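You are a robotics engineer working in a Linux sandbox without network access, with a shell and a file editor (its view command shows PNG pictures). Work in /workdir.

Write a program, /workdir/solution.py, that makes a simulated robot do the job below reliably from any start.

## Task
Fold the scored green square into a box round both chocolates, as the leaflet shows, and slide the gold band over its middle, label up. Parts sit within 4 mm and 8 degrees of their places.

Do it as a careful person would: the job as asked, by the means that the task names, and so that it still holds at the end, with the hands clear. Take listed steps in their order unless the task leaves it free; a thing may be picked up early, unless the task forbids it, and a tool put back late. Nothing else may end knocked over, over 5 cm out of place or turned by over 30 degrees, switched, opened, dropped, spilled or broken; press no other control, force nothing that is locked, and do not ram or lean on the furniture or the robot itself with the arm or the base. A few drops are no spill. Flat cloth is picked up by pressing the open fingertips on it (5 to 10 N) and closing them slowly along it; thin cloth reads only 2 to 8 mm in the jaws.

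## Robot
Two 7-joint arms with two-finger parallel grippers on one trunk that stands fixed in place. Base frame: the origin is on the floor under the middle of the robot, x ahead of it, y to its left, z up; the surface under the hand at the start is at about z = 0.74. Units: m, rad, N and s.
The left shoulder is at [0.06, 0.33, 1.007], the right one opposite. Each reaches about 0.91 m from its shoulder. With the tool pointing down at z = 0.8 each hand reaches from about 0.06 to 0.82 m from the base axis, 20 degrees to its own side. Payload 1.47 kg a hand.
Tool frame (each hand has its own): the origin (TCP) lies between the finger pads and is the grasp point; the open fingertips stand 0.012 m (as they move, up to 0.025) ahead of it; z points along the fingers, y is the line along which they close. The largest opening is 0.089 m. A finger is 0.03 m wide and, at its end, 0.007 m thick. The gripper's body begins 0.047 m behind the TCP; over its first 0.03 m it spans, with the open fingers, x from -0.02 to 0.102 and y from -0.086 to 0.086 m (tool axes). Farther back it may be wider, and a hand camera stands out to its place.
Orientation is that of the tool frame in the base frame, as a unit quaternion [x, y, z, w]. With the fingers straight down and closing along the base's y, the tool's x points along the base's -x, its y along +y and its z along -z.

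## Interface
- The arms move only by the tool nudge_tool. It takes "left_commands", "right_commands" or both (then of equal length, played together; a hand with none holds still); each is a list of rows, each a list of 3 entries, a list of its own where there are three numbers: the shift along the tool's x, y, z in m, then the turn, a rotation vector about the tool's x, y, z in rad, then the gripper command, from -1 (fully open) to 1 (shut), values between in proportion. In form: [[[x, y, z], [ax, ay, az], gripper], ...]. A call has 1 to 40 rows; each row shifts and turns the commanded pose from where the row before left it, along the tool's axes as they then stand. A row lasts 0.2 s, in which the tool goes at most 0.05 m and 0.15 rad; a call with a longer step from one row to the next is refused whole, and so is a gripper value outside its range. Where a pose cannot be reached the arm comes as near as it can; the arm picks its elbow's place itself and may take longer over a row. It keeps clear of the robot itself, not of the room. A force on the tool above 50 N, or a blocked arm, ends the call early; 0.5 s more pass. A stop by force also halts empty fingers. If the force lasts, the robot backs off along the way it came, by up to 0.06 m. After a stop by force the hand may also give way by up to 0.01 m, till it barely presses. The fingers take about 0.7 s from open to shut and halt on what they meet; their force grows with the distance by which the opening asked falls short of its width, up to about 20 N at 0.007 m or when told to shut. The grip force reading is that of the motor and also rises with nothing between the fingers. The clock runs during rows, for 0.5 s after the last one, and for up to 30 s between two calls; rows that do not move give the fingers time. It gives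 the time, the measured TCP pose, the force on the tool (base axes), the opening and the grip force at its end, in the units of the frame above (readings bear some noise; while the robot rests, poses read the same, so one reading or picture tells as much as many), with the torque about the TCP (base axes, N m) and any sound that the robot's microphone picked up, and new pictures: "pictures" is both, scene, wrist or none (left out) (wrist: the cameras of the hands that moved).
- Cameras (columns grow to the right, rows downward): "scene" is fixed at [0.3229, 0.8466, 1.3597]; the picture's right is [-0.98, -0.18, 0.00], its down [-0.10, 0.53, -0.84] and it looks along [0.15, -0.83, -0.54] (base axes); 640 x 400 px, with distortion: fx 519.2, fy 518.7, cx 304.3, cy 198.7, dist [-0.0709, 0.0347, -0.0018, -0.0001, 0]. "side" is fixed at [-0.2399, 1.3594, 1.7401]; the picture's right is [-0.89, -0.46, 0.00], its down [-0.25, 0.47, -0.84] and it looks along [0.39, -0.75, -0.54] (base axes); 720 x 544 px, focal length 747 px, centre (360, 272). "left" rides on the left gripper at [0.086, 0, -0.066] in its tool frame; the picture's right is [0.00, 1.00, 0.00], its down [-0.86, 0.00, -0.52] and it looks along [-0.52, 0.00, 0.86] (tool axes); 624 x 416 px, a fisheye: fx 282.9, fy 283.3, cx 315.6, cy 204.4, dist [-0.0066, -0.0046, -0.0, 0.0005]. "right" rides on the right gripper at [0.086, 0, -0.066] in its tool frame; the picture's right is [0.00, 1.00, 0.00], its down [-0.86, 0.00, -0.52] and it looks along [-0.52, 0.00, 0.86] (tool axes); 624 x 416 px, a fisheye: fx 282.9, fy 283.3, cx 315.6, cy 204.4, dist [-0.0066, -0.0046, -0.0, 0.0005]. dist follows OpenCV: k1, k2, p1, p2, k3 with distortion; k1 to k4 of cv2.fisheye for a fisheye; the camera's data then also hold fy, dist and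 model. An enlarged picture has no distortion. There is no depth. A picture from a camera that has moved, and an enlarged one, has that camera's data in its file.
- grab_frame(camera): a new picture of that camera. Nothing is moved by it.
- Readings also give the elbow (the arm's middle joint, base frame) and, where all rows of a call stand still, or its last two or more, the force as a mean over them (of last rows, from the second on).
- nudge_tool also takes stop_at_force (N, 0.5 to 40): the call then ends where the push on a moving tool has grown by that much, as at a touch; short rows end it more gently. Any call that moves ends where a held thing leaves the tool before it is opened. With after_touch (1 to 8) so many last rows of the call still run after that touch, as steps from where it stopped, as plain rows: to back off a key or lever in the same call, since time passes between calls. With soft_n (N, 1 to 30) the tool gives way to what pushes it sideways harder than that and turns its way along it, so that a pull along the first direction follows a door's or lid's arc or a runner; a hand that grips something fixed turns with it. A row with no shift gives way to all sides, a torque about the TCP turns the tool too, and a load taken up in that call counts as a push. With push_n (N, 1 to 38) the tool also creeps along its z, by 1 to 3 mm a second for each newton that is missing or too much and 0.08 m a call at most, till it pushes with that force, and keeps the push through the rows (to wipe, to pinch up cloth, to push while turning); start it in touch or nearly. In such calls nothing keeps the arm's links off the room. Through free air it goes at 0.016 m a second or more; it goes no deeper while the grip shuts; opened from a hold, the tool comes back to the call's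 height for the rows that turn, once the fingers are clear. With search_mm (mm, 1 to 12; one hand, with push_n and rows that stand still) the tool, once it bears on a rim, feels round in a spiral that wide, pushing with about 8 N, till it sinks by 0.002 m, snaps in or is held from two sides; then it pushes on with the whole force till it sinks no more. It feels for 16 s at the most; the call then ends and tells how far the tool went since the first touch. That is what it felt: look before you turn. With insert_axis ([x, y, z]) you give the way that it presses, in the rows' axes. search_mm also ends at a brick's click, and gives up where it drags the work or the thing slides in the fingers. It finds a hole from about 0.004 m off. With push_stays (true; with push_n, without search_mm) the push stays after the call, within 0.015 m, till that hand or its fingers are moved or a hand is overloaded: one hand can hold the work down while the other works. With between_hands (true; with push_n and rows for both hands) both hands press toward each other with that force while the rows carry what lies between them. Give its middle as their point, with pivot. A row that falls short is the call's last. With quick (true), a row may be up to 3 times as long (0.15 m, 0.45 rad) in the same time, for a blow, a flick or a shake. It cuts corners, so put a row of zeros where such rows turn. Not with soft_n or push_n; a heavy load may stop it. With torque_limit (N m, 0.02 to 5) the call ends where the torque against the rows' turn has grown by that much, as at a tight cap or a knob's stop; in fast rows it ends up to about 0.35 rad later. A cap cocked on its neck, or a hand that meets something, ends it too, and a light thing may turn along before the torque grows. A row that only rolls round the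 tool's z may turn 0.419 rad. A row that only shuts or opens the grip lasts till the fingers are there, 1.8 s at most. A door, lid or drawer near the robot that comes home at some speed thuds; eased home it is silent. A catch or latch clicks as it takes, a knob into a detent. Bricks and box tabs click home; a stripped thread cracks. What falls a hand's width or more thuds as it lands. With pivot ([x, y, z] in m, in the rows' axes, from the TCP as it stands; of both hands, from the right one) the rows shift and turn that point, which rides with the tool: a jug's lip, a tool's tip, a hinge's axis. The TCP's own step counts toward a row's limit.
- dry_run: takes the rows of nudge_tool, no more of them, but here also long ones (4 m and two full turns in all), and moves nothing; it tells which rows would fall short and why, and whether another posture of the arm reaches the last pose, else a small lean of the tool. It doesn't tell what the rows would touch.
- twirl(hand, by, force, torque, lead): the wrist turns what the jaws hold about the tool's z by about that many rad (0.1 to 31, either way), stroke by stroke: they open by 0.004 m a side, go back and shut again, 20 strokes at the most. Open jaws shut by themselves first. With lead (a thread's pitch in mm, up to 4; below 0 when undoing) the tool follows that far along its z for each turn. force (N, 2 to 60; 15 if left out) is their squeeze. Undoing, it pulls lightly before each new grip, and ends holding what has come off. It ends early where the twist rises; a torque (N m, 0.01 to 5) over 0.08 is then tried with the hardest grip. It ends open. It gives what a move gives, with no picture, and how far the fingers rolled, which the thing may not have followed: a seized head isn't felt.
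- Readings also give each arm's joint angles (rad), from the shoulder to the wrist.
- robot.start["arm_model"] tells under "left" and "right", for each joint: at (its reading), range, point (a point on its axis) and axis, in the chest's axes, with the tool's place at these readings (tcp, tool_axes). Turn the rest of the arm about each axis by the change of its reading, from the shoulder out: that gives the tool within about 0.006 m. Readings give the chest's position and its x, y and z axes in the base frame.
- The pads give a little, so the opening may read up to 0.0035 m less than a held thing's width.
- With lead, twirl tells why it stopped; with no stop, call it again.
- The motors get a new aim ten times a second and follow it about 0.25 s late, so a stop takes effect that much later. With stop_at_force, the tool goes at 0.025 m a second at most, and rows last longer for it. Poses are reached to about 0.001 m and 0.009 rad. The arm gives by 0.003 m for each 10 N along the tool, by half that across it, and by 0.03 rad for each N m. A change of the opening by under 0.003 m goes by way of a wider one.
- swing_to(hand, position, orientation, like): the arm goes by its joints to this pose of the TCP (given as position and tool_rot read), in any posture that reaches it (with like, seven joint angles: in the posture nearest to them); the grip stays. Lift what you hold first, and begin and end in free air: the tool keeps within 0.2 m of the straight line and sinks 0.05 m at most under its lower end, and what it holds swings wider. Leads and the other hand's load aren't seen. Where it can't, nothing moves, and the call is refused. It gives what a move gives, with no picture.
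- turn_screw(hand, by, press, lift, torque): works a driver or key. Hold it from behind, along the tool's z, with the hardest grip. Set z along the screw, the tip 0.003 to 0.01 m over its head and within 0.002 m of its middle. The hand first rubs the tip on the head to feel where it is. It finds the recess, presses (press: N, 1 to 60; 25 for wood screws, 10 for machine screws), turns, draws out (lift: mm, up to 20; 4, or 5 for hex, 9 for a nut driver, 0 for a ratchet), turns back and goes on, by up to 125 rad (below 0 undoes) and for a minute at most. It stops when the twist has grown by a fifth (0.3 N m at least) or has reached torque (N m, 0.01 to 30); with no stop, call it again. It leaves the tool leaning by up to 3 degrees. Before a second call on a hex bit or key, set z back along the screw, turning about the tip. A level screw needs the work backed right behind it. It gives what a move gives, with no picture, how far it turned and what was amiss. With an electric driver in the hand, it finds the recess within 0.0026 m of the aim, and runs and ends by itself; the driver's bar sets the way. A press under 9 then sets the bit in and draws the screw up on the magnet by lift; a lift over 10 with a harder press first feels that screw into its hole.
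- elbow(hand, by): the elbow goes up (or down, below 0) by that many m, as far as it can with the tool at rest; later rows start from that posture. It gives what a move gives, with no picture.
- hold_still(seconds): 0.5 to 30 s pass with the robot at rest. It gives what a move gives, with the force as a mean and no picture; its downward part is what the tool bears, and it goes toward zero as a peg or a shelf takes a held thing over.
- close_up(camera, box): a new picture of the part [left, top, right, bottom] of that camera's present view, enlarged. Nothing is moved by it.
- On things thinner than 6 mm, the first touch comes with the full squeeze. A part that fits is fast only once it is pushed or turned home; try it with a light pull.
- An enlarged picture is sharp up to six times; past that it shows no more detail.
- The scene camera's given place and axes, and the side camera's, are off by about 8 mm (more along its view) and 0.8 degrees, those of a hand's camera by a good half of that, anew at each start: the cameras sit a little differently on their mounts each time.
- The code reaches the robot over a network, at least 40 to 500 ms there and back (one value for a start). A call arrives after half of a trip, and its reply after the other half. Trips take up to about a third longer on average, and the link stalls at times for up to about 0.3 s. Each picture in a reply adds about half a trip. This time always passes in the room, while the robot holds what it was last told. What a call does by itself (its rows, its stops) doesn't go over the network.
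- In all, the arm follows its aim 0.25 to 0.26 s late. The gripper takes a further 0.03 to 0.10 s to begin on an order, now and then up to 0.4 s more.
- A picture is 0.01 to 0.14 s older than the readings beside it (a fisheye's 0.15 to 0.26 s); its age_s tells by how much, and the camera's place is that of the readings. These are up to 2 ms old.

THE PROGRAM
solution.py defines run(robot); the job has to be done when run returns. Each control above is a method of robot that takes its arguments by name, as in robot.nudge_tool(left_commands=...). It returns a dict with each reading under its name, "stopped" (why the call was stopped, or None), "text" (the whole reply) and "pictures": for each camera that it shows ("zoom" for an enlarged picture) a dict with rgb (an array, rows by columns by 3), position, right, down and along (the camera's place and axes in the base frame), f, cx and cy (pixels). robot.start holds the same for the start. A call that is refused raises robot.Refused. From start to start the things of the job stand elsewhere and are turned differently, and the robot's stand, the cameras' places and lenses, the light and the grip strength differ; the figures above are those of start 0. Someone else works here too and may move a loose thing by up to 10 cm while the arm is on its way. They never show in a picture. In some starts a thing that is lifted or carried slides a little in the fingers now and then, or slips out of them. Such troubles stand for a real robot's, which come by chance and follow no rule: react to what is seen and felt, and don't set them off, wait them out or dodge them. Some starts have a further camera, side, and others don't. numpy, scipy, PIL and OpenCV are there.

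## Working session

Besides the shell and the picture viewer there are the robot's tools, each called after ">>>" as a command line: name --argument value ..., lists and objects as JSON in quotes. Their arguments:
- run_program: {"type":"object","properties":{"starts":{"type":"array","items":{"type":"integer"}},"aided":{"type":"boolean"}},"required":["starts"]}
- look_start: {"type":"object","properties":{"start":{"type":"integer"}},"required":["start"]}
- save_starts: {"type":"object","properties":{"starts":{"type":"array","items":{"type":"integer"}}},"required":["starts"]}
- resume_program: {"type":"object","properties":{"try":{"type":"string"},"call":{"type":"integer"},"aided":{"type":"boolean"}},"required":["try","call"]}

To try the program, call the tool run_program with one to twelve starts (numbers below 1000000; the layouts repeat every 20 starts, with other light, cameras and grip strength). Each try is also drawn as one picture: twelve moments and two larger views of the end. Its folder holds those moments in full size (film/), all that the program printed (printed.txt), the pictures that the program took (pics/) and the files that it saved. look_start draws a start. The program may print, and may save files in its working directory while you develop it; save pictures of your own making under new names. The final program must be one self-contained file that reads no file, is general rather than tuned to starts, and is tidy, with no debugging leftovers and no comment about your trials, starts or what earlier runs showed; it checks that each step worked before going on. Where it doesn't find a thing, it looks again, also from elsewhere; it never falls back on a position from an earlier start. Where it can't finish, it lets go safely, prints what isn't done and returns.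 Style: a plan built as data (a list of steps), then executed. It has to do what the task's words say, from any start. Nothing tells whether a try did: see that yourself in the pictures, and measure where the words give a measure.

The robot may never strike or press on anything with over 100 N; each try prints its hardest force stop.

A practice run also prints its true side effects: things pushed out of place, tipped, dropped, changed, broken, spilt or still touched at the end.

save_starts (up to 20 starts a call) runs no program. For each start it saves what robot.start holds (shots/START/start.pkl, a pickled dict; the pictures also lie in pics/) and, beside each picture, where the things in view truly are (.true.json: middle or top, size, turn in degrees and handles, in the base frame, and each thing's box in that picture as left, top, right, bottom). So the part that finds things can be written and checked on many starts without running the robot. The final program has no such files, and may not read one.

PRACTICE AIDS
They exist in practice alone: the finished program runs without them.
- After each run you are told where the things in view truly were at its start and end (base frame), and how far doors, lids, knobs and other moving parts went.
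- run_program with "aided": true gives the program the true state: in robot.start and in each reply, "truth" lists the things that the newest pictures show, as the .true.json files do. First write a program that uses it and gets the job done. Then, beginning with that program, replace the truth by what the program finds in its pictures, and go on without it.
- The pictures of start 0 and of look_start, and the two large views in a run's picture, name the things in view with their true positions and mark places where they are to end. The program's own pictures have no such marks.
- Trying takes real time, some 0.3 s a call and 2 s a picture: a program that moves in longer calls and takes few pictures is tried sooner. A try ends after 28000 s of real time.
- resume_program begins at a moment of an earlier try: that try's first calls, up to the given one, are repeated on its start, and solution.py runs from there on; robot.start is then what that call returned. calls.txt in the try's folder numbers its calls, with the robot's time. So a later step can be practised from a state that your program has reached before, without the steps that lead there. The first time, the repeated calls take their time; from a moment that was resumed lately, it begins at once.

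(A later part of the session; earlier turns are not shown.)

>>> run_program --starts '[9]' --aided true

```text
start 9: the program ran to its end; ended at 536 s after 344 calls; force stops 0; side effects: none; picture: runs/025_start9/film.png
truly, at the start (base frame, m): scored green square middle [0.418, 0.191, 0.741], turned 173.0 degrees; gold paper band middle [0.534, 0.031, 0.758], turned 35.0 degrees; round chocolate middle [0.64, -0.218, 0.749], turned -166.0 degrees; round chocolate middle [0.608, -0.099, 0.749], turned -47.0 degrees; swap trimmings board middle [0.439, -0.156, 0.743], turned -89.0 degrees; scored green square back point middle [0.409, 0.118, 0.751], turned to 16.0 degrees (shut 90.0, open 0.0); scored green square left back tab middle [0.468, 0.146, 0.746], turned to 22.0 degrees (shut 90.0, open 0.0); scored green square back wall middle [0.413, 0.145, 0.743], turned to 9.0 degrees (shut 90.0, open 0.0); scored green square left point middle [0.498, 0.181, 0.749], turned to 16.0 degrees (shut 90.0, open 0.0); scored green square left wall middle [0.475, 0.184, 0.743], turned to 8.9 degrees (shut 90.0, open 0.0); scored green square left front tab middle [0.477, 0.223, 0.746], turned to 22.0 degrees (shut 90.0, open 0.0); scored green square right back tab middle [0.358, 0.159, 0.746], turned to 22.0 degrees (shut 90.0, open 0.0); scored green square front point middle [0.426, 0.263, 0.751], turned to 16.0 degrees (shut 86.0, open 0.0); scored green square front wall middle [0.423, 0.236, 0.743], turned to 9.0 degrees (shut 90.0, open 0.0); scored green square right wall middle [0.36, 0.197, 0.743], turned to 8.9 degrees (shut 90.0, open 0.0); scored green square right point middle [0.337, 0.2, 0.749], turned to 16.0 degrees (shut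 90.0, open 0.0)
truly, at the end (base frame, m): scored green square middle [0.42, 0.295, 0.742], turned 104.0 degrees; gold paper band middle [0.42, 0.294, 0.758], turned -77.0 degrees; round chocolate middle [0.425, 0.271, 0.751], turned -95.0 degrees; round chocolate middle [0.414, 0.315, 0.751], turned -88.0 degrees; scored green square left point middle [0.432, 0.248, 0.773], turned to 73.9 degrees (shut 90.0, open 0.0); scored green square right point middle [0.413, 0.324, 0.768], turned to 81.5 degrees (shut 90.0, open 0.0); scored green square left wall middle [0.432, 0.245, 0.753], turned to 63.0 degrees (shut 90.0, open 0.0); scored green square right wall middle [0.409, 0.337, 0.755], turned to 96.0 degrees (shut 90.0, open 0.0); scored green square left front tab middle [0.46, 0.261, 0.755], turned to 89.8 degrees (shut 90.0, open 0.0); scored green square left back tab middle [0.401, 0.246, 0.755], turned to 89.9 degrees (shut 90.0, open 0.0); scored green square right back tab middle [0.382, 0.321, 0.752], turned to 89.8 degrees (shut 90.0, open 0.0); scored green square right front tab middle [0.441, 0.336, 0.752], turned to 89.6 degrees (shut 90.0, open 0.0); scored green square front point middle [0.436, 0.299, 0.771], turned to 82.9 degrees (shut 86.0, open 0.0); scored green square back point middle [0.404, 0.291, 0.77], turned to 87.5 degrees (shut 90.0, open 0.0); scored green square back wall middle [0.389, 0.287, 0.755], turned to 91.0 degrees (shut 90.0, open 0.0); scored green square front wall middle [0.451, 0.302, 0.755], turned to 91.0 degrees (shut 90.0, open 0.0)
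truly, parts that move: scored green square back point turns from 90 (shut) to 0 (open) degrees: 16 at the start, -6.2 to 90.1 on the way, 87.5 at the end; scored green square left back tab turns from 90 (shut) to 0 (open) degrees: 22 at the start, 22 to 140.7 on the way, 89.9 at the end; scored green square back wall turns from 90 (shut) to 0 (open) degrees: 9 at the start, 0.2 to 131.3 on the way, 91 at the end; scored green square left point turns from 90 (shut) to 0 (open) degrees: 16 at the start, 16 to 125.4 on the way, 73.9 at the end; scored green square left wall turns from 90 (shut) to 0 (open) degrees: 8.9 at the start, 3.9 to 95.5 on the way, 63 at the end; scored green square left front tab turns from 90 (shut) to 0 (open) degrees: 22 at the start, 22 to 136 on the way, 89.8 at the end; scored green square right back tab turns from 90 (shut) to 0 (open) degrees: 22 at the start, 22 to 140.7 on the way, 89.8 at the end; scored green square front point turns from 86 (shut) to 0 (open) degrees: 16 at the start, 5 to 87.5 on the way, 82.9 at the end
67  64 | 92  92 | 69  53 | [0.42,0.29,0.74] 103 t0 F[[0,2,0],[0,0,4]]
  down         118 118  96  96 | 95  82 | 86  75 | 92  92 | 90  88 | [0.42,0.29,0.74] 103 t0 F[[0,0,0],[0,-1,6]]
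pt1            118 118  96  96 | 95  82 | 57  64 | 92  92 | 56  47 | [0.42,0.29,0.74] 103 t0 F[[0,0,0],[0,-2,1]]
== stage after call 256
   squeeze 0.067 0.0715 16.4
stage          118 118  96  96 | 95  82 | 57  64 | 92  92 | 55  46 | [0.42,0.29,0.74] 103 t0 F[[0,0,1],[0,0,0]]
== band after call 271
   squeeze 0.066 0.0716 21.5
  x=52         118 118  96  96 | 95  82 | 57  72 | 92  92 | 55  46 | [0.42,0.29,0.742] 103 t0 F[[0,1,-1],[0,-1,-1]]
  x=42         118 118  96  96 | 95  82 | 64  79 | 92  92 | 66  47 | [0.421,0.292,0.742] 103 t0 F[[-1,4,-2],[0,-4,2]]
  x=35         118 118  96  96 | 95  82 | 66  80 | 92  92 | 69  55 | [0.421,0.295,0.742] 103 t0 F[[-1,7,-2],[1,-7,2]]
  x=0          117 119  96  96 | 95  82 | 83  87 | 92  92 | 87  83 | [0.421,0.292,0.743] 104 t2 F[[0,1,-1],[0,-1,0]]
  band on      117 119  96  96 | 95  82 | 82  64 | 92  92 | 87  82 | [0.42,0.291,0.742] 104 t2 F[[0,1,3],[0,0,0]]
band            91  91  91  91 | 96  69 | 82  64 | 91  91 | 87  83 | [0.42,0.291,0.742] 104 t0 F[[-1,0,0],[0,-1,-1]]
== tuck after call 293
  tuck on       90  90  90  90 | 96  69 | 93  64 | 91  91 | 87  83 | [0.42,0.291,0.742] 104 t1 F[[0,1,2],[0,0,1]]
  tuck out      90  90  90  90 | 85  68 |100  64 | 91  91 | 88  83 | [0.42,0.291,0.742] 104 t2 F[[-1,-1,2],[0,0,1]]
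  tuck down     90  90  90  90 | 85  68 |108  64 | 91  91 | 88  83 | [0.42,0.291,0.742] 104 t2 F[[0,0,3],[0,1,0]]
  tuck in       90  90  90  90 | 96  68 | 97  64 | 91  91 | 88  83 | [0.42,0.291,0.742] 104 t2 F[[-1,0,3],[-1,0,0]]
  tucked        90  90  90  90 | 96  68 | 82  63 | 91  91 | 88  83 | [0.42,0.291,0.742] 104 t0 F[[0,0,0],[0,0,0]]
  tuck on       90  90  90  90 | 96  72 | 82 118 | 91  91 | 88  83 | [0.421,0.29,0.742] 104 t1 F[[0,0,0],[-1,0,0]]
  tuck out      90  90  90  90 | 96  65 | 82 120 | 91  91 | 88  83 | [0.421,0.29,0.742] 104 t2 F[[1,0,0],[-1,0,1]]
  tuck down     90  90  90  90 | 96  62 | 82 125 | 91  91 | 87  83 | [0.421,0.29,0.742] 104 t2 F[[0,1,0],[0,0,3]]
  tuck in       90  90  90  90 | 96  63 | 82 125 | 91  91 | 88  83 | [0.42,0.294,0.742] 104 t1 F[[0,0,0],[0,0,3]]
  tucked        90  90  90  90 | 96  63 | 82  74 | 91  91 | 88  83 | [0.42,0.295,0.742] 104 t0 F[[0,-1,0],[-1,1,0]]
tuck            90  90  90  90 | 96  63 | 82  74 | 91  91 | 88  83 | [0.42,0.295,0.742] 104 t0 F[[0,-1,0],[-1,1,0]]
```

```bash
cd /workdir; sed -n '/^chocs/,/^pt1/p' runs/025_start9/printed.txt | cut -c1-125
```

```text
chocs           79  77  79  77 | 40  39 | 18  18 | 71  69 |  1  12 | [0.421,0.289,0.74] 103 t0 F[[0,-1,-1],[0,0,0]]
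== end1 after call 158
  wall in       81  79  79  77 | 76  39 | 18  18 | 69  66 |  1  12 | [0.421,0.289,0.74] 103 t0 F[[0,0,-1],[0,0,4]]
  point down    88  88  79  77 | 95  39 | 98  18 | 68  64 |  1  12 | [0.421,0.289,0.74] 103 t0 F[[-1,-1,7],[0,0,4]]
[32.8  1.3 24. ]
  dragged       88  88  79  77 | 96  39 | 91  18 | 68  64 |  1  12 | [0.421,0.289,0.74] 103 t0 F[[-1,0,1],[-1,-1,5]]
  pressed       88  88  79  77 | 96  39 | 97  18 | 68  64 |  1  12 | [0.421,0.289,0.74] 103 t0 F[[-2,-1,6],[0,-1,4]]
[25.   1.6 22.5]
   squeeze 0.0625 0.0648 8.8
   depth 50.04621586473636
  clamp         97 107  90  90 | 96  39 | 98  18 | 91  92 |  2  13 | [0.421,0.29,0.74] 102 t0 F[[-2,1,5],[2,-1,0]]
end1            97 108  90  90 | 96  39 | 57  18 | 91  92 |  2  13 | [0.421,0.291,0.74] 103 t0 F[[0,0,1],[1,0,0]]
== end2 after call 200
   squeeze 0.0629 0.0646 4.7
   depth 52.18237342252292
  handed       105 103  90  90 | 96  39 | 57  18 | 91  91 |  2  13 | [0.42,0.29,0.74] 103 t0 F[[-1,-1,0],[-1,0,0]]
  wall in      102 100  92  92 | 96  82 | 57  18 | 91  91 |  2  13 | [0.42,0.29,0.74] 103 t0 F[[0,1,-1],[0,-1,1]]
  point down   100  96  94  92 | 96  86 | 57 107 | 91  91 |  2  13 | [0.42,0.29,0.74] 103 t0 F[[0,0,0],[0,0,2]]
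[31.1 -0.3 23.1]
  dragged      100  96  94  92 | 96  86 | 57  99 | 91  91 |  2  13 | [0.42,0.29,0.74] 103 t0 F[[0,0,-1],[0,0,1]]
  pressed      100  96  94  92 | 96  86 | 57 108 | 91  91 |  2  13 | [0.42,0.29,0.74] 103 t0 F[[-1,0,-1],[-1,2,3]]
[23.6  0.1 21.2]
   squeeze 0.0598 0.0645 17.3
  free         118 116 100  99 | 96  86 | 57  64 | 92  92 |  2  13 | [0.42,0.29,0.74] 103 t0 F[[0,-1,1],[0,0,0]]
end2           118 116 100  99 | 96  86 | 57  64 | 92  92 |  2  13 | [0.42,0.29,0.74] 103 t0 F[[0,-1,1],[0,0,0]]
== pt1 after call 237
  half         118 118 100 100 | 95  85 | 67  64 | 92  92 | 69  53 | [0.42,0.29,0.74] 103 t0 F[[0,2,0],[0,0,4]]
  down         118 118  96  96 | 95  82 | 86  75 | 92  92 | 90  88 | [0.42,0.29,0.74] 103 t0 F[[0,0,0],[0,-1,6]]
pt1            118 118  96  96 | 95  82 | 57  64 | 92  92 | 56  47 | [0.42,0.29,0.74] 103 t0 F[[0,0,0],[0,-2,1]]
```

```bash
cd /workdir; cat dev/lib.py; cat dev/lib2.py
```

```text
import numpy as np, cv2, pickle
from scipy.spatial.transform import Rotation as Rot
from PIL import Image
np.set_printoptions(precision=4, suppress=True, linewidth=160)
DOWN = Rot.from_quat([0, 1, 0, 0])
Z = np.array([0, 0, 1.])
rad = np.radians
def V(*a): return np.array(a, float)
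def Rz(a): return Rot.from_rotvec(Z * a)

class Rig:
    def __init__(self, robot):
        self.robot = robot
        self.r = robot.start
        self.cmd = {}
        for h in ('left', 'right'):
            p, R = self.pose(h)
            self.cmd[h] = [p, R, 1 - 2 * min(1, self.r[h + '_width'] / 0.089)]
        self.truth = {}
        self.note(self.r)
    def note(self, r):
        t = r.get('truth')
        if t:
            self.fresh = {}
            for x in (t['things'] if isinstance(t, dict) else t):
                n = x['name'].replace('scored green square ', '')
                if 'choc' in n: n += str(sum('choc' in k for k in self.fresh))
                self.fresh[n] = x
            self.truth.update(self.fresh)
    def pose(self, h):
        return np.array(self.r[h + '_position']), Rot.from_quat(self.r[h + '_tool_rot'])
    def sync(self, h):
        self.cmd[h][:2] = self.pose(h)
    def densify(self, h, way, step, turn):
        p, R, g = self.cmd[h]
        out = []
        for w in way:
            pt = p if w[0] is None else np.array(w[0], float)
            Rt = R if w[1] is None else w[1]
            gt = g if len(w) < 3 or w[2] is None else w[2]
            rv = (R.inv() * Rt).as_rotvec()
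            n = int(max(1, np.ceil(np.linalg.norm(pt - p) / step), np.ceil(np.linalg.norm(rv) / turn), w[3] if len(w) > 3 else 1))
            for i in range(1, n + 1):
                out.append((p + (pt - p) * i / n, R * Rot.from_rotvec(rv * i / n), g + (gt - g) * i / n))
            p, R, g = pt, Rt, gt
        return out
    def go(self, left=None, right=None, step=0.03, turn=0.12, pictures=None, retry=True, **kw):
        paths = {h: self.densify(h, w, step, turn) for h, w in (('left', left), ('right', right)) if w}
        n = max(len(v) for v in paths.values())
        for v in paths.values(): v += [v[-1]] * (n - len(v))
        for k in range(0, n, 40):
            args = {}
            for h, v in paths.items():
                p, R, g = self.cmd[h]
                rows = []
                for pt, Rt, gt in v[k:k + 40]:
                    rows.append([R.inv().apply(pt - p).tolist(), (R.inv() * Rt).as_rotvec().tolist(), float(np.clip(gt, -1, 1))])
                    p, R, g = pt, Rt, gt
                args[h + '_commands'] = rows
                self.cmd[h] = [p, R, g]
            if pictures and k + 40 >= n: args['pictures'] = pictures
            self.r = self.robot.nudge_tool(**args, **kw)
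            self.note(self.r)
            if self.r['stopped'] and 'held thing left' in self.r['stopped'] and retry:
                print('  (held thing left)')
                ends = {h: [tuple(v[-1])] for h, v in paths.items()}
                for h in paths: self.sync(h)
                return self.go(**ends, step=step, turn=turn, retry=False, **kw)
            if self.r['stopped']:
                print('  stopped:', self.r['stopped'][:110]) if 'as was asked' not in self.r['stopped'] else None
                for h in paths: self.sync(h)
                break
            off = [h for h in paths if np.linalg.norm(self.pose(h)[0] - self.cmd[h][0]) > 0.006 or (self.pose(h)[1].inv() * self.cmd[h][1]).magnitude() > 0.04]
            if off:
                print('  SHORT', [self.err(h) for h in off], self.extra())
                for h in off: self.sync(h)
                break
        return self.r
    def extra(self):
        return [l for l in self.r['text'].split('\n') if not l.startswith(('left_', 'right_', 'chest', 't:', 'stops so', 'truth')) and 'allow a turn' not in l]
    def err(self, h):
        p, R = self.pose(h)
        return f"{h} p={p} dp={(p - self.cmd[h][0]) * 1000} dR={np.degrees((R * self.cmd[h][1].inv()).as_rotvec()).round(2)} F={self.r[h + '_contact_force']} w={self.r[h + '_width']} gf={self.r[h + '_finger_force']}"
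    def grab(self, cam):
        r = self.robot.grab_frame(camera=cam); self.note(r); return r
    def zoom(self, cam, P, half):
        c = self.grab(cam)['pictures'][cam]
        u = project(c, P); hh, ww = c['rgb'].shape[:2]
        r = self.robot.close_up(camera=cam, box=[int(np.clip(u[0] - half, 0, ww - 20)), int(np.clip(u[1] - half * .75, 0, hh - 20)), int(np.clip(u[0] + half, 20, ww)), int(np.clip(u[1] + half * .75, 20, hh))])
        self.note(r)
        return r['pictures']['zoom']
    def angles(self):
        T = self.fresh
        s = ' '.join(f"{''.join(w[0] for w in k.split())}={T[k]['now']}" for k in sorted(T) if 'now' in T[k])
        for k in T:
            if k == 'scored green square' or 'band' in k or 'choc' in k: s += f" | {k[:6]} {T[k]['centre']} {T[k]['yaw']} t{T[k]['tilt']}"
        return s

def project(c, P):
    d = np.asarray(P) - c['position']
    x = np.stack([d @ c['right'], d @ c['down'], d @ c['along']], -1)
    if c.get('model') == 'fisheye':
        rr = np.hypot(x[..., 0], x[..., 1]); th = np.arctan2(rr, x[..., 2])
        k = c['dist']; td = th * (1 + k[0] * th**2 + k[1] * th**4 + k[2] * th**6 + k[3] * th**8)
        u = x[..., :2] * (td / np.maximum(rr, 1e-9))[..., None]
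    else:
        u = x[..., :2] / x[..., 2:]
    return u * [c['f'], c.get('fy', c['f'])] + [c['cx'], c['cy']]

def ext(w): return -0.0297 + np.sqrt(0.055**2 - (w / 2 - 0.009)**2)
def grip(w): return 1 - 2 * w / 0.089
def lean(out, tilt, cam):
    """Tool leaning back toward the level direction out; cam: 'out', 'up', 'ccw', 'cw' = side of its camera."""
    out = np.asarray(out, float); side = np.cross(Z, out)
    x = {'out': out, 'up': -out, 'ccw': side, 'cw': -side}[cam]
    R0 = Rot.from_matrix(np.stack([x, np.cross(-Z, x), -Z], 1))
    return Rot.from_rotvec(side * rad(tilt)) * R0
def card_frame(g):
    c = g.truth['scored green square']
    return V(c['centre'][0], c['centre'][1], 0.741), Rz(rad(c['yaw']))

def az(a): return V(np.cos(rad(a)), np.sin(rad(a)), 0)
MM = 0.001
TABLE = 0.740
SPOT, SPOT_YAW = V(.42, .29, TABLE), 100
HAND = {1: 'left', -1: 'right'}
TIP = 0.0246
def tilt(R, toward, deg): return Rot.from_rotvec(np.cross(Z, toward) * rad(deg)) * R

class Frame:
    """Card frame in mm, turned by 180 degrees for s = -1, so that the hand of side s is at +x."""
    def __init__(self, c, yaw, s=1):
        self.c, self.yaw = V(c[0], c[1], TABLE), yaw
        self.X = az(yaw) * s; self.Y = np.cross(Z, self.X); self.s = s
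    def side(self, s): return Frame(self.c, self.yaw, s)
    def __call__(self, x, y, z): return self.c + (self.X * x + self.Y * y + Z * z) * MM
def at(P, R, pt, g=1, n=1): return (P - R.apply(np.array(pt) * MM), R, g, n)

LIKE = {
 ('left', 'hold'): [-0.4, 0.3, 0, 2.2, 1.1, 1.1, -2.7], ('right', 'hold'): [0.8, 0.6, 0, 1.6, 1.3, 0.7, -2.2],
 ('left', 'end'): [-0.4, 0.1, 0, 2.3, 0.6, 0.9, 0.9], ('right', 'end'): [0.8, 0.5, 0, 1.7, 0.5, 0.8, 1.8],
 ('left', 'side'): [0, 0.4, 0, 1.8, 0.1, 1.3, 0.2], ('right', 'side'): [1.0, 0.5, 0, 1.7, -0.5, 0.9, -1.7],
 ('left', 'down'): [0, 0, 0, 2.2, 0, 1, 0], ('right', 'down'): [0.6, 0.2, 0, 1.9, 0, 1, -2.4]}

class Job(Rig):
    def swing(self, h, p, R, like):
        self.r = self.robot.swing_to(hand=h, position=list(map(float, p)), orientation=R.as_quat().tolist(), like=LIKE[h, like] if isinstance(like, str) else like)
        self.cmd[h][:2] = [np.array(p), R]
        if self.r['stopped'] or np.linalg.norm(self.pose(h)[0] - p) > .004: print('  SWING', self.err(h), self.extra())
        self.sync(h)
    def mv(self, h, way, **kw): return self.go(**{h: way}, **kw)
    def jaws(self, h, w): self.mv(h, [(None, None, grip(w))])
    def see(self, tag, cams=('left', 'right')):
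        F = [self.r[h + '_contact_force'] for h in ('left', 'right')]
        seen = {}
        for c in cams: self.grab(c); seen.update(self.fresh)
        self.fresh = seen
        T = seen; s = ''
        for grp in (('right back tab', 'right front tab', 'left back tab', 'left front tab'), ('right wall', 'left wall'), ('right point', 'left point'), ('back wall', 'front wall'), ('back point', 'front point')):
            s += ' '.join('%3.0f' % T[k]['now'] if k in T else '  ?' for k in grp) + ' |'
        c = self.truth['scored green square']
        print(f"{tag:14s} {s} {c['centre']} {c['yaw']:.0f} t{c['tilt']} F{np.round(F).astype(int).tolist()}".replace(', ', ','))
    def card(self, s=1):
        c = self.truth['scored green square']
        return Frame(c['centre'], (c['yaw'] - SPOT_YAW + 90) % 180 - 90 + SPOT_YAW, s)
    def park(self, s, R, like):
        h = HAND[s]; p = Frame(SPOT, SPOT_YAW, s)(190, 0, 170)
        self.mv(h, [(V(*self.cmd[h][0][:2], max(p[2], self.cmd[h][0][2])), None), (p, None)], step=.04)
        self.swing(h, p, R, like)
    def press(self, h, force):
        for i in range(8):
            self.mv(h, [(None, None, None, 3)]); f = self.r[h + '_contact_force'][2]
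            if f > force * .8: break
            self.mv(h, [(self.cmd[h][0] - Z * min(1.5, (force - f) * .35) * MM, None)])
    def hold(self, s, x, y, t=47):
        K = self.card(s); R = lean(K.X, t, 'up'); c = (-15, 0, 24.6); h = HAND[s]
        self.mv(h, [at(K(x + 30, y, 90), R, c), at(K(x, y, 40), R, c), at(K(x, y, 8), R, c)])
        self.mv(h, [at(K(x, y, -.3), R, c)], step=.003); self.press(h, 5)
        print('   hold at', (self.pose(h)[0] + R.apply(V(*c) * MM) - K(x, y, 0)) / MM, (self.cmd[h][0] + R.apply(V(*c) * MM) - K(x, y, 0)) / MM, self.r[h + '_contact_force'])
    def turn_card(self):
        w = 0.056; G = Frame(SPOT, SPOT_YAW); R = lambda yaw: lean(az(yaw - 90), 0, 'out')
        K = self.card(); self.swing('left', K(0, 0, 200), R(K.yaw), 'down')
        for i in range(14):
            self.grab('left'); K = self.card()
            d, a = G.c - K.c, G.yaw - K.yaw
            print('   card off by', d / MM, a)
            if np.linalg.norm(d) < .008 and abs(a) < 3: break
            f = 1 / max(1, np.linalg.norm(d) / .045, abs(a) / 30); d, a = d * f, a * f
            slip = .22
            p = K.c - d * slip + Z * ext(w)
            self.mv('left', [(p + Z * .03, R(K.yaw - a * slip), grip(w)), (p + Z * .005, None)])
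            self.mv('left', [(p - Z * .0005, None)], step=.003); self.press('left', 6)
            self.mv('left', [(self.cmd['left'][0] + d * (1 + 2 * slip), R(K.yaw + a * (1 + slip)))], step=.006, turn=.05)
            self.mv('left', [(self.cmd['left'][0] + Z * .003, None, grip(w + .006))], step=.01); self.mv('left', [(self.cmd['left'][0] + Z * .06, None)])
    def tab(self, s, k, upto=130, show=False):
        h = HAND[s]; K = self.card(s); t = 6 if k > 0 else 20
        R = tilt(lean(K.X, 0, 'out'), K.Y * k, t)
        pt = (0, 44.5 * np.sign(R.apply([0, 1, 0]) @ K.Y * k), 12.3); z0 = 2 + 7 * np.sin(rad(t))
        P = lambda n, z: at(K(62, k * (30.4 + n), z), R, pt, -1)
        self.jaws(h, .089); self.mv(h, [P(28, 50), P(26, z0)])
        self.mv(h, [P(19.5 - t / 20, z0), P(17, 7.5), P(14, 11.5), P(9, 14)], step=.002)
        if show: self.see('  tab low', [HAND[-s]])
        arc = [P(15 * np.cos(rad(a)), 2 + 15 * np.sin(rad(a))) for a in range(70, upto + 1, 15)]
        self.mv(h, arc + [arc[-1][:3] + (12,)], step=.003)
        if show: self.see('  tab over', [HAND[-s]])
        self.mv(h, [P(-8, 22), P(0, 50)], step=.01)
    def wall(self, s, out, edge, reach, upto, show=False):
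        h = HAND[s]; K = self.card(s); o = {'end': K.X, 'side': -K.Y}[out]
        P = lambda u, z, t, n=1: at(K(np.clip(18 - u, 0, 30) * (out == 'side'), 0, z) + o * (edge + u) * MM, lean(o, t, 'out'), (-15, 0, 24.6), 1, n)
        self.mv(h, [P(reach + 25, 70, 12), P(reach + 8, 8.5, 12)])
        self.mv(h, [P(reach - 1, 8.5, 12), P(reach - 5, 15, 20), P(reach - 12, 23, 25)], step=.003)
        if show: self.see('  lifted', [HAND[-s]])
        self.mv(h, [P(20, 22, 25)], step=.004)
        if show: self.see('  u20', [HAND[-s]])
        arc = [P(21 * np.cos(rad(a)) + .5, .8 + 21 * np.sin(rad(a)), 25) for a in np.linspace(85, upto, 5)]
        self.mv(h, arc + [arc[-1][:3] + (12,)], step=.004)
        if show: self.see('  over', [HAND[-s]])
        self.mv(h, [P(5, 23, 25), P(35, 26, 25), P(50, 90, 25)], step=.015)
    def chocs(self):
        for c in ('left', 'right', 'scene', 'side'):
            if c in self.robot.start['pictures'] or c in HAND.values():
                self.grab(c); C = [np.array(t['centre']) for k, t in self.fresh.items() if 'choc' in k]
                for p in C:
                    if all(np.linalg.norm(p - q) > .02 for q in self.seen): self.seen.append(p)
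    def chocolate(self, s, p, w, t=27):
        h = HAND[s]; G = Frame(SPOT, SPOT_YAW, s); R = lean(G.X, t, 'up'); c = (-4, 0, ext(.04) / MM)
        self.mv(h, [at(p + Z * .13, R, c, grip(.07))]); self.mv(h, [at(p + Z * .04, R, c, grip(.07)), at(p - Z * .0005, R, c, grip(.07))], step=.015)
        self.mv(h, [(None, None, grip(.046), 2), (None, None, grip(w), 4), (None, None, None, 3)]); print(self.err(h)); self.grab(h)
        K = self.card(s); R = lean(K.X, t, 'up')
        self.mv(h, [at(p + Z * .12, R, c, None), at(K(21.5, 0, 110), R, c, None)]); self.mv(h, [at(K(21.5, 0, 40), R, c, None), at(K(21.5, 0, 9.5), R, c, None)], step=.008)
        print(self.err(h)); self.mv(h, [(None, None, grip(.047), 4)]); self.see('  put')
        self.mv(h, [at(K(24, 0, 30), R, c, None), at(K(60, 0, 130), R, c, None)], step=.01)

class Count:
    def __init__(self, robot, n): self.robot, self.n, self.start, self.Refused = robot, n, robot.start, robot.Refused
    def __getattr__(self, k):
        def f(**kw):
            self.n += 1; return getattr(self.robot, k)(**kw)
        return f
def play(robot, steps, first=None, last=None, n0=0):
    g = Job(Count(robot, n0)); on = first is None
    if first: g.see('resumed')
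    for name, f in steps:
        on = on or name == first
        if on:
            print(f'== {name} after call {g.robot.n}')
            try: f(g)
            except Quit as e: print('QUIT', e); break
            g.see(name)
        if name == last: break
G = Frame(SPOT, SPOT_YAW)
def as_holder(g, s, t=47): g.park(s, lean(G.X * s, t, 'up'), 'hold')
def s_start(g):
    g.swing('right', G.side(-1)(300, 0, 220), lean(-G.X, 47, 'up'), 'hold'); g.see('start'); g.turn_card()
def s_tabs1(g): g.park(1, lean(G.X, 0, 'out'), 'end'); g.hold(-1, 24, 0, 53); g.tab(1, 1); g.tab(1, -1)
def s_tabs2(g): as_holder(g, 1); g.park(-1, lean(-G.X, 0, 'out'), 'end'); g.hold(1, 24, 0, 53); g.tab(-1, 1); g.tab(-1, -1)
def s_short1(g): g.wall(-1, 'end', 45, 53.5, 98)
def s_short2(g): as_holder(g, -1); g.park(1, lean(G.X, 20, 'out'), 'end'); g.hold(-1, 4, 0, 45); g.wall(1, 'end', 45, 53.5, 98)
def s_long1(g): g.park(1, lean(-G.Y, 20, 'out'), 'side'); g.mv('right', [(g.cmd['right'][0] + Z * .02, None)]); g.hold(-1, 12, -16, 42); g.wall(1, 'side', 32, 65, 140)
def s_long2(g): as_holder(g, 1); g.park(-1, lean(G.Y, 20, 'out'), 'side'); g.hold(1, 12, -16, 42); g.wall(-1, 'side', 32, 65, 140)
def s_chocs(g):
    as_holder(g, -1, 27); as_holder(g, 1, 27); C = [V(.64, -.218, .749), V(.608, -.099, .749)]
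    g.chocolate(-1, C[0], .038); g.mv('right', [(V(.42, -.2, .95), None)]); g.chocolate(1, C[1], .0365)
    g.mv('right', [(G(-130, 0, 130), lean(-G.X, 50, 'up'))]); g.grab('right'); print([(t['centre'], t['tilt']) for k, t in g.fresh.items() if 'choc' in k])
STEPS = [(f.__name__[2:], f) for f in (s_start, s_tabs1, s_tabs2, s_short1, s_short2, s_long1, s_long2, s_chocs)]
```

```bash
cd /workdir; cat dev/lib3.py; cat dev/lib4.py; cat dev/e8.py; cat dev/mk.sh
```

```text
class Quit(Exception): pass
def need(g, **lim):
    for k, (a, b) in lim.items():
        v = g.truth[k.replace('_', ' ')]['now']
        if not a <= v <= b: raise Quit(f'{k}={v}')
def squeeze(g, h, w, force):
    for i in range(3):
        g.mv(h, [(None, None, grip(w)), (None, None, None, 3)]); f = g.r[h + '_finger_force']
        if f > force * .6: break
        w -= .0015
    print('   squeeze', round(w, 4), g.r[h + '_width'], f)
    if f < force * .4: raise Quit('no grip')
def push(g, h, d, force, most=6):
    for i in range(most):
        g.mv(h, [(None, None, None, 3)]); f = -np.dot(g.r[h + '_contact_force'], d)
        if f > force * .8: break
        g.mv(h, [(g.cmd[h][0] + d * min(2, (force - f) * .4) * MM, None)])
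    return f
def chocolate(g, s, p, t=36):
    h = HAND[s]; R = lean(az(145 * s), t, 'up'); c = (-6, 0, ext(.038) / MM)
    g.jaws(h, .065); g.mv(h, [at(p + Z * .13, R, c, None)]); g.mv(h, [at(p + Z * .04, R, c, None), at(p - Z * .001, R, c, None)], step=.015)
    g.mv(h, [(None, None, grip(.046), 2)]); squeeze(g, h, .0365, 5)
    g.mv(h, [at(p + Z * .12, R, c, None)]); K = g.card(s); R = lean(K.X, t, 'up')
    g.mv(h, [at(K(45, 0, 110), R, c, None)]); g.mv(h, [at(K(32, 0, 45), R, c, None), at(K(21.5, 0, 22), R, c, None), at(K(21.5, 0, 9.3), R, c, None)], step=.008)
    g.mv(h, [(None, None, grip(.043)), (None, None, None, 2)])
    g.mv(h, [at(K(26, 0, 24), R, c, None), at(K(75, 0, 130), R, c, None)], step=.01)
def s_chocs(g):
    as_holder(g, -1, 27); as_holder(g, 1, 27); C = [V(.64, -.218, .749), V(.608, -.099, .749)]
    chocolate(g, -1, C[0]); g.mv('right', [(V(.42, -.2, .95), None)]); chocolate(g, 1, C[1])
    g.mv('left', [(G(130, 0, 130), lean(G.X, 50, 'up'))]); g.mv('right', [(G(-130, 0, 130), lean(-G.X, 50, 'up'))]); g.grab('right'); print([(t['centre'], t['tilt']) for k, t in g.fresh.items() if 'choc' in k])
def clamp(g, s, w, f, sidle=False):
    h = HAND[s]; K = g.card(s); c = (0, 0, ext(.064) / MM); P = lambda x, y, z, a=0: at(K(x, y, z), Rz(rad(a)) * lean(K.X, 52, 'up'), c, None)
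    g.jaws(h, .089); g.mv(h, [P(110, 0, 90)])
    if sidle: g.mv(h, [P(70, 7, 28, 14), P(58, 7, 17, 14)]); g.mv(h, [P(45, 7, 16, 14), P(45, -7, 16, 14), P(34, -7, 16, 0), P(33, 0, 19)], step=.005, turn=.06)
    else: g.mv(h, [P(62, 0, 34)]); g.mv(h, [P(33, 0, 19)], step=.006)
    g.mv(h, [(None, None, grip(.068), 3)]); squeeze(g, h, w, f); g.grab(h); print('   depth', (g.pose(h)[0] - g.card(s).c) @ K.X / MM)
def unclamp(g, s):
    h = HAND[s]; K = g.card(s)
    g.mv(h, [(None, None, -1, 5)]); g.mv(h, [(g.cmd[h][0] + K.X * .03 + Z * .02, None), (g.cmd[h][0] + K.X * .09 + Z * .07, None)], step=.015)
def poker(g, s):
    K = g.card(s); return lambda x, z, t, n=1: at(K(x, 0, z), lean(K.X, t, 'up'), (-15, 0, 24.6), 1, n)
def wall_in(g, s):
    h = HAND[s]; P = poker(g, s)
    g.mv(h, [P(125, 70, 35), P(118, 3, 35)]); g.mv(h, [P(72.5, 3, 35)], step=.005); g.see('  wall in', [h])
def tip_at(g, s):
    K = g.card(s); p, R = g.pose(HAND[s]); d = (p + R.apply(V(-15, 0, 24.6) * MM) - K.c) / MM; return V(d @ K.X, d @ K.Y, d[2]).round(1)
def point_down(g, s, x=50):
    h = HAND[s]; P = poker(g, s)
    g.mv(h, [P(72, 17, 38), P(69, 30, 40), P(x + 9, 34, 42)], step=.005)
    arc = [P(x + 19 * np.cos(rad(a)), 27.2 + 19 * np.sin(rad(a)), 42) for a in (135, 150, 165, 180, 192)]
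    g.mv(h, arc, step=.003); push(g, h, -Z, 2.5); g.robot.hold_still(seconds=6); g.see('  point down', [h]); print(tip_at(g, s))
    p = g.cmd[h][0]; X = g.card(s).X
    g.mv(h, [(p + Z * .0025, None), (p + Z * .0025 - X * .008, None)], step=.002); g.see('  dragged', [h]); push(g, h, -Z, 4); g.see('  pressed', [h]); print(tip_at(g, s))
    return lambda: (g.mv(h, [P(23, 45, 42), P(33, 65, 42)], step=.006), g.mv(h, [P(110, 90, 45)]))
def s_end1(g):
    P = poker(g, -1); g.mv('right', [P(60, 80, 54), P(27, 30, 54), P(26, 21, 54)]); push(g, 'right', -Z, 5)
    wall_in(g, 1); away = point_down(g, 1)
    g.mv('right', [P(32, 40, 54), P(80, 85, 52)]); clamp(g, -1, .0625, 6, True); g.see('  clamp'); need(g, back_wall=(88, 94), front_wall=(88, 94))
    away()
def s_end2(g):
    clamp(g, 1, .0629, 4); unclamp(g, -1); g.see('  handed'); need(g, right_wall=(85, 99)); wall_in(g, -1)
    away = point_down(g, -1); squeeze(g, 'left', .0598, 12); away(); g.see('  free', ['right']); need(g, left_wall=(85, 99))
def tuck(g, s):
    h = HAND[s]; P = poker(g, s); X = g.card(s).X
    g.mv(h, [P(60, 80, 42), P(36, 45, 42)]); g.mv(h, [P(36, 28, 42)], step=.004); push(g, h, -Z, 2); g.see('  tuck on', [h]); p = g.cmd[h][0]
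    g.mv(h, [(p + X * .005, None)], step=.002); g.see('  tuck out', [h]); push(g, h, -Z, 2); p = g.cmd[h][0]; g.see('  tuck down', [h])
    g.mv(h, [(p - X * .005, None)], step=.002); g.see('  tuck in', [h]); g.mv(h, [(p - X * .005 + Z * .02, None)], step=.004); g.mv(h, [P(110, 90, 45)]); g.see('  tucked', [h])

def s_pt1(g):
    h = 'right'; K = g.card(-1); P = lambda a, b, z, n=1: at(K(15, (a + b) / 2, z), lean(K.X, 55, 'up'), (-15, 0, ext((b - a) * MM) / MM), grip((b - a) * MM), n)
    g.jaws(h, .085); g.mv(h, [P(-42, 43, 95), P(-42, 43, 47)])
    g.mv(h, [P(-28, 57, 48), P(-18, 67, 45), P(-12, 73, 41), P(-10, 75, 39)], step=.004); pass
    g.mv(h, [P(-10, 21, 39, 12), P(-10, 21, 39, 3)])
    g.mv(h, [P(-10, 21, 34)], step=.002); g.see('  half', [h])
    g.mv(h, [P(-10, 21, 28.5)], step=.002); push(g, h, -Z, 8); g.robot.hold_still(seconds=10); g.see('  down', [h])
    g.mv(h, [P(-10, 21, 45)], step=.003); g.mv(h, [P(-10, 21, 80)]); g.mv('right', [(G(-110, 0, 110), None)])
def band_of(g):
    t = g.truth['gold paper band']; return V(*t['centre']), t['yaw']
def s_stage(g):
    need(g, back_point=(45, 99), front_point=(40, 99))
    h = 'right'; K = g.card(-1); c = (0, 0, ext(.072) / MM); down = lambda yaw: lean(az(yaw), 0, 'out')
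    p, yaw = band_of(g); yaw = (yaw - 140 + 90) % 180 - 90 + 140
    g.jaws(h, .089); g.mv(h, [(G(-190, 0, 170), None)]); g.swing(h, V(p[0], p[1], .9), down(yaw), 'down'); g.grab(h); p, _ = band_of(g)
    g.mv(h, [at(p + Z * .04, down(yaw), c, -1), at(p - Z * .006, down(yaw), c, -1)], step=.015); squeeze(g, h, .067, 8)
    g.mv(h, [(g.cmd[h][0] + Z * .06, None)]); g.grab(h)
    R = lean(K.X, 0, 'up'); g.mv(h, [at(K(170, 0, 75), R, c, None)])
    R = lean(K.X, 0, 'up'); g.mv(h, [at(K(155, 0, 20), R, c, None), at(K(155, 0, 12), R, c, None)], step=.01); g.mv(h, [(None, None, -1, 4)])
    g.mv(h, [at(K(175, 0, 90), lean(K.X, 20, 'up'), c, None)]); g.grab(h)
def s_band(g):
    h = 'right'; K = g.card(-1); c = (0, 0, ext(.072) / MM); p, yaw = band_of(g); R = lean(K.X, 55, 'up'); p[2] = TABLE
    g.mv(h, [at(p + K.X * .05 + Z * .06, R, c, None)]); g.mv(h, [at(p + K.X * .002 + Z * .018, R, c, None)], step=.01); squeeze(g, h, .066, 15)
    P = lambda x, z=0: at(K(x + 2, 0, 18 + z), Rz(rad(np.interp(x, [20, 35], [0, -7]))) * R, c, None)
    g.mv(h, [P(130, 8), P(70, 8), P(64, 0)], step=.015); g.mv('left', [(g.cmd['left'][0] + Z * .0023, None, None, 3)])
    for x in (52, 42, 35, 0):
        g.mv(h, [P(x)], step=.003); g.see(f'  x={x}', [h])
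        if g.r['stopped']: break
    g.mv('left', [(g.cmd['left'][0] - Z * .0018, None, None, 3)])
    g.mv(h, [(None, None, -1, 4)]); g.mv(h, [(g.cmd[h][0] + K.X * .08 + Z * .07, None)], step=.015); g.see('  band on'); unclamp(g, 1)
def s_tuck(g): tuck(g, 1); tuck(g, -1)
STEPS = STEPS[:-1] + [(f.__name__[2:], f) for f in (s_chocs, s_end1, s_end2, s_pt1, s_stage, s_band, s_tuck)]

def run(robot): play(robot, STEPS)
#!/bin/bash
cd /workdir; cat "$@" > solution.py; python3 -m py_compile solution.py && echo built
```

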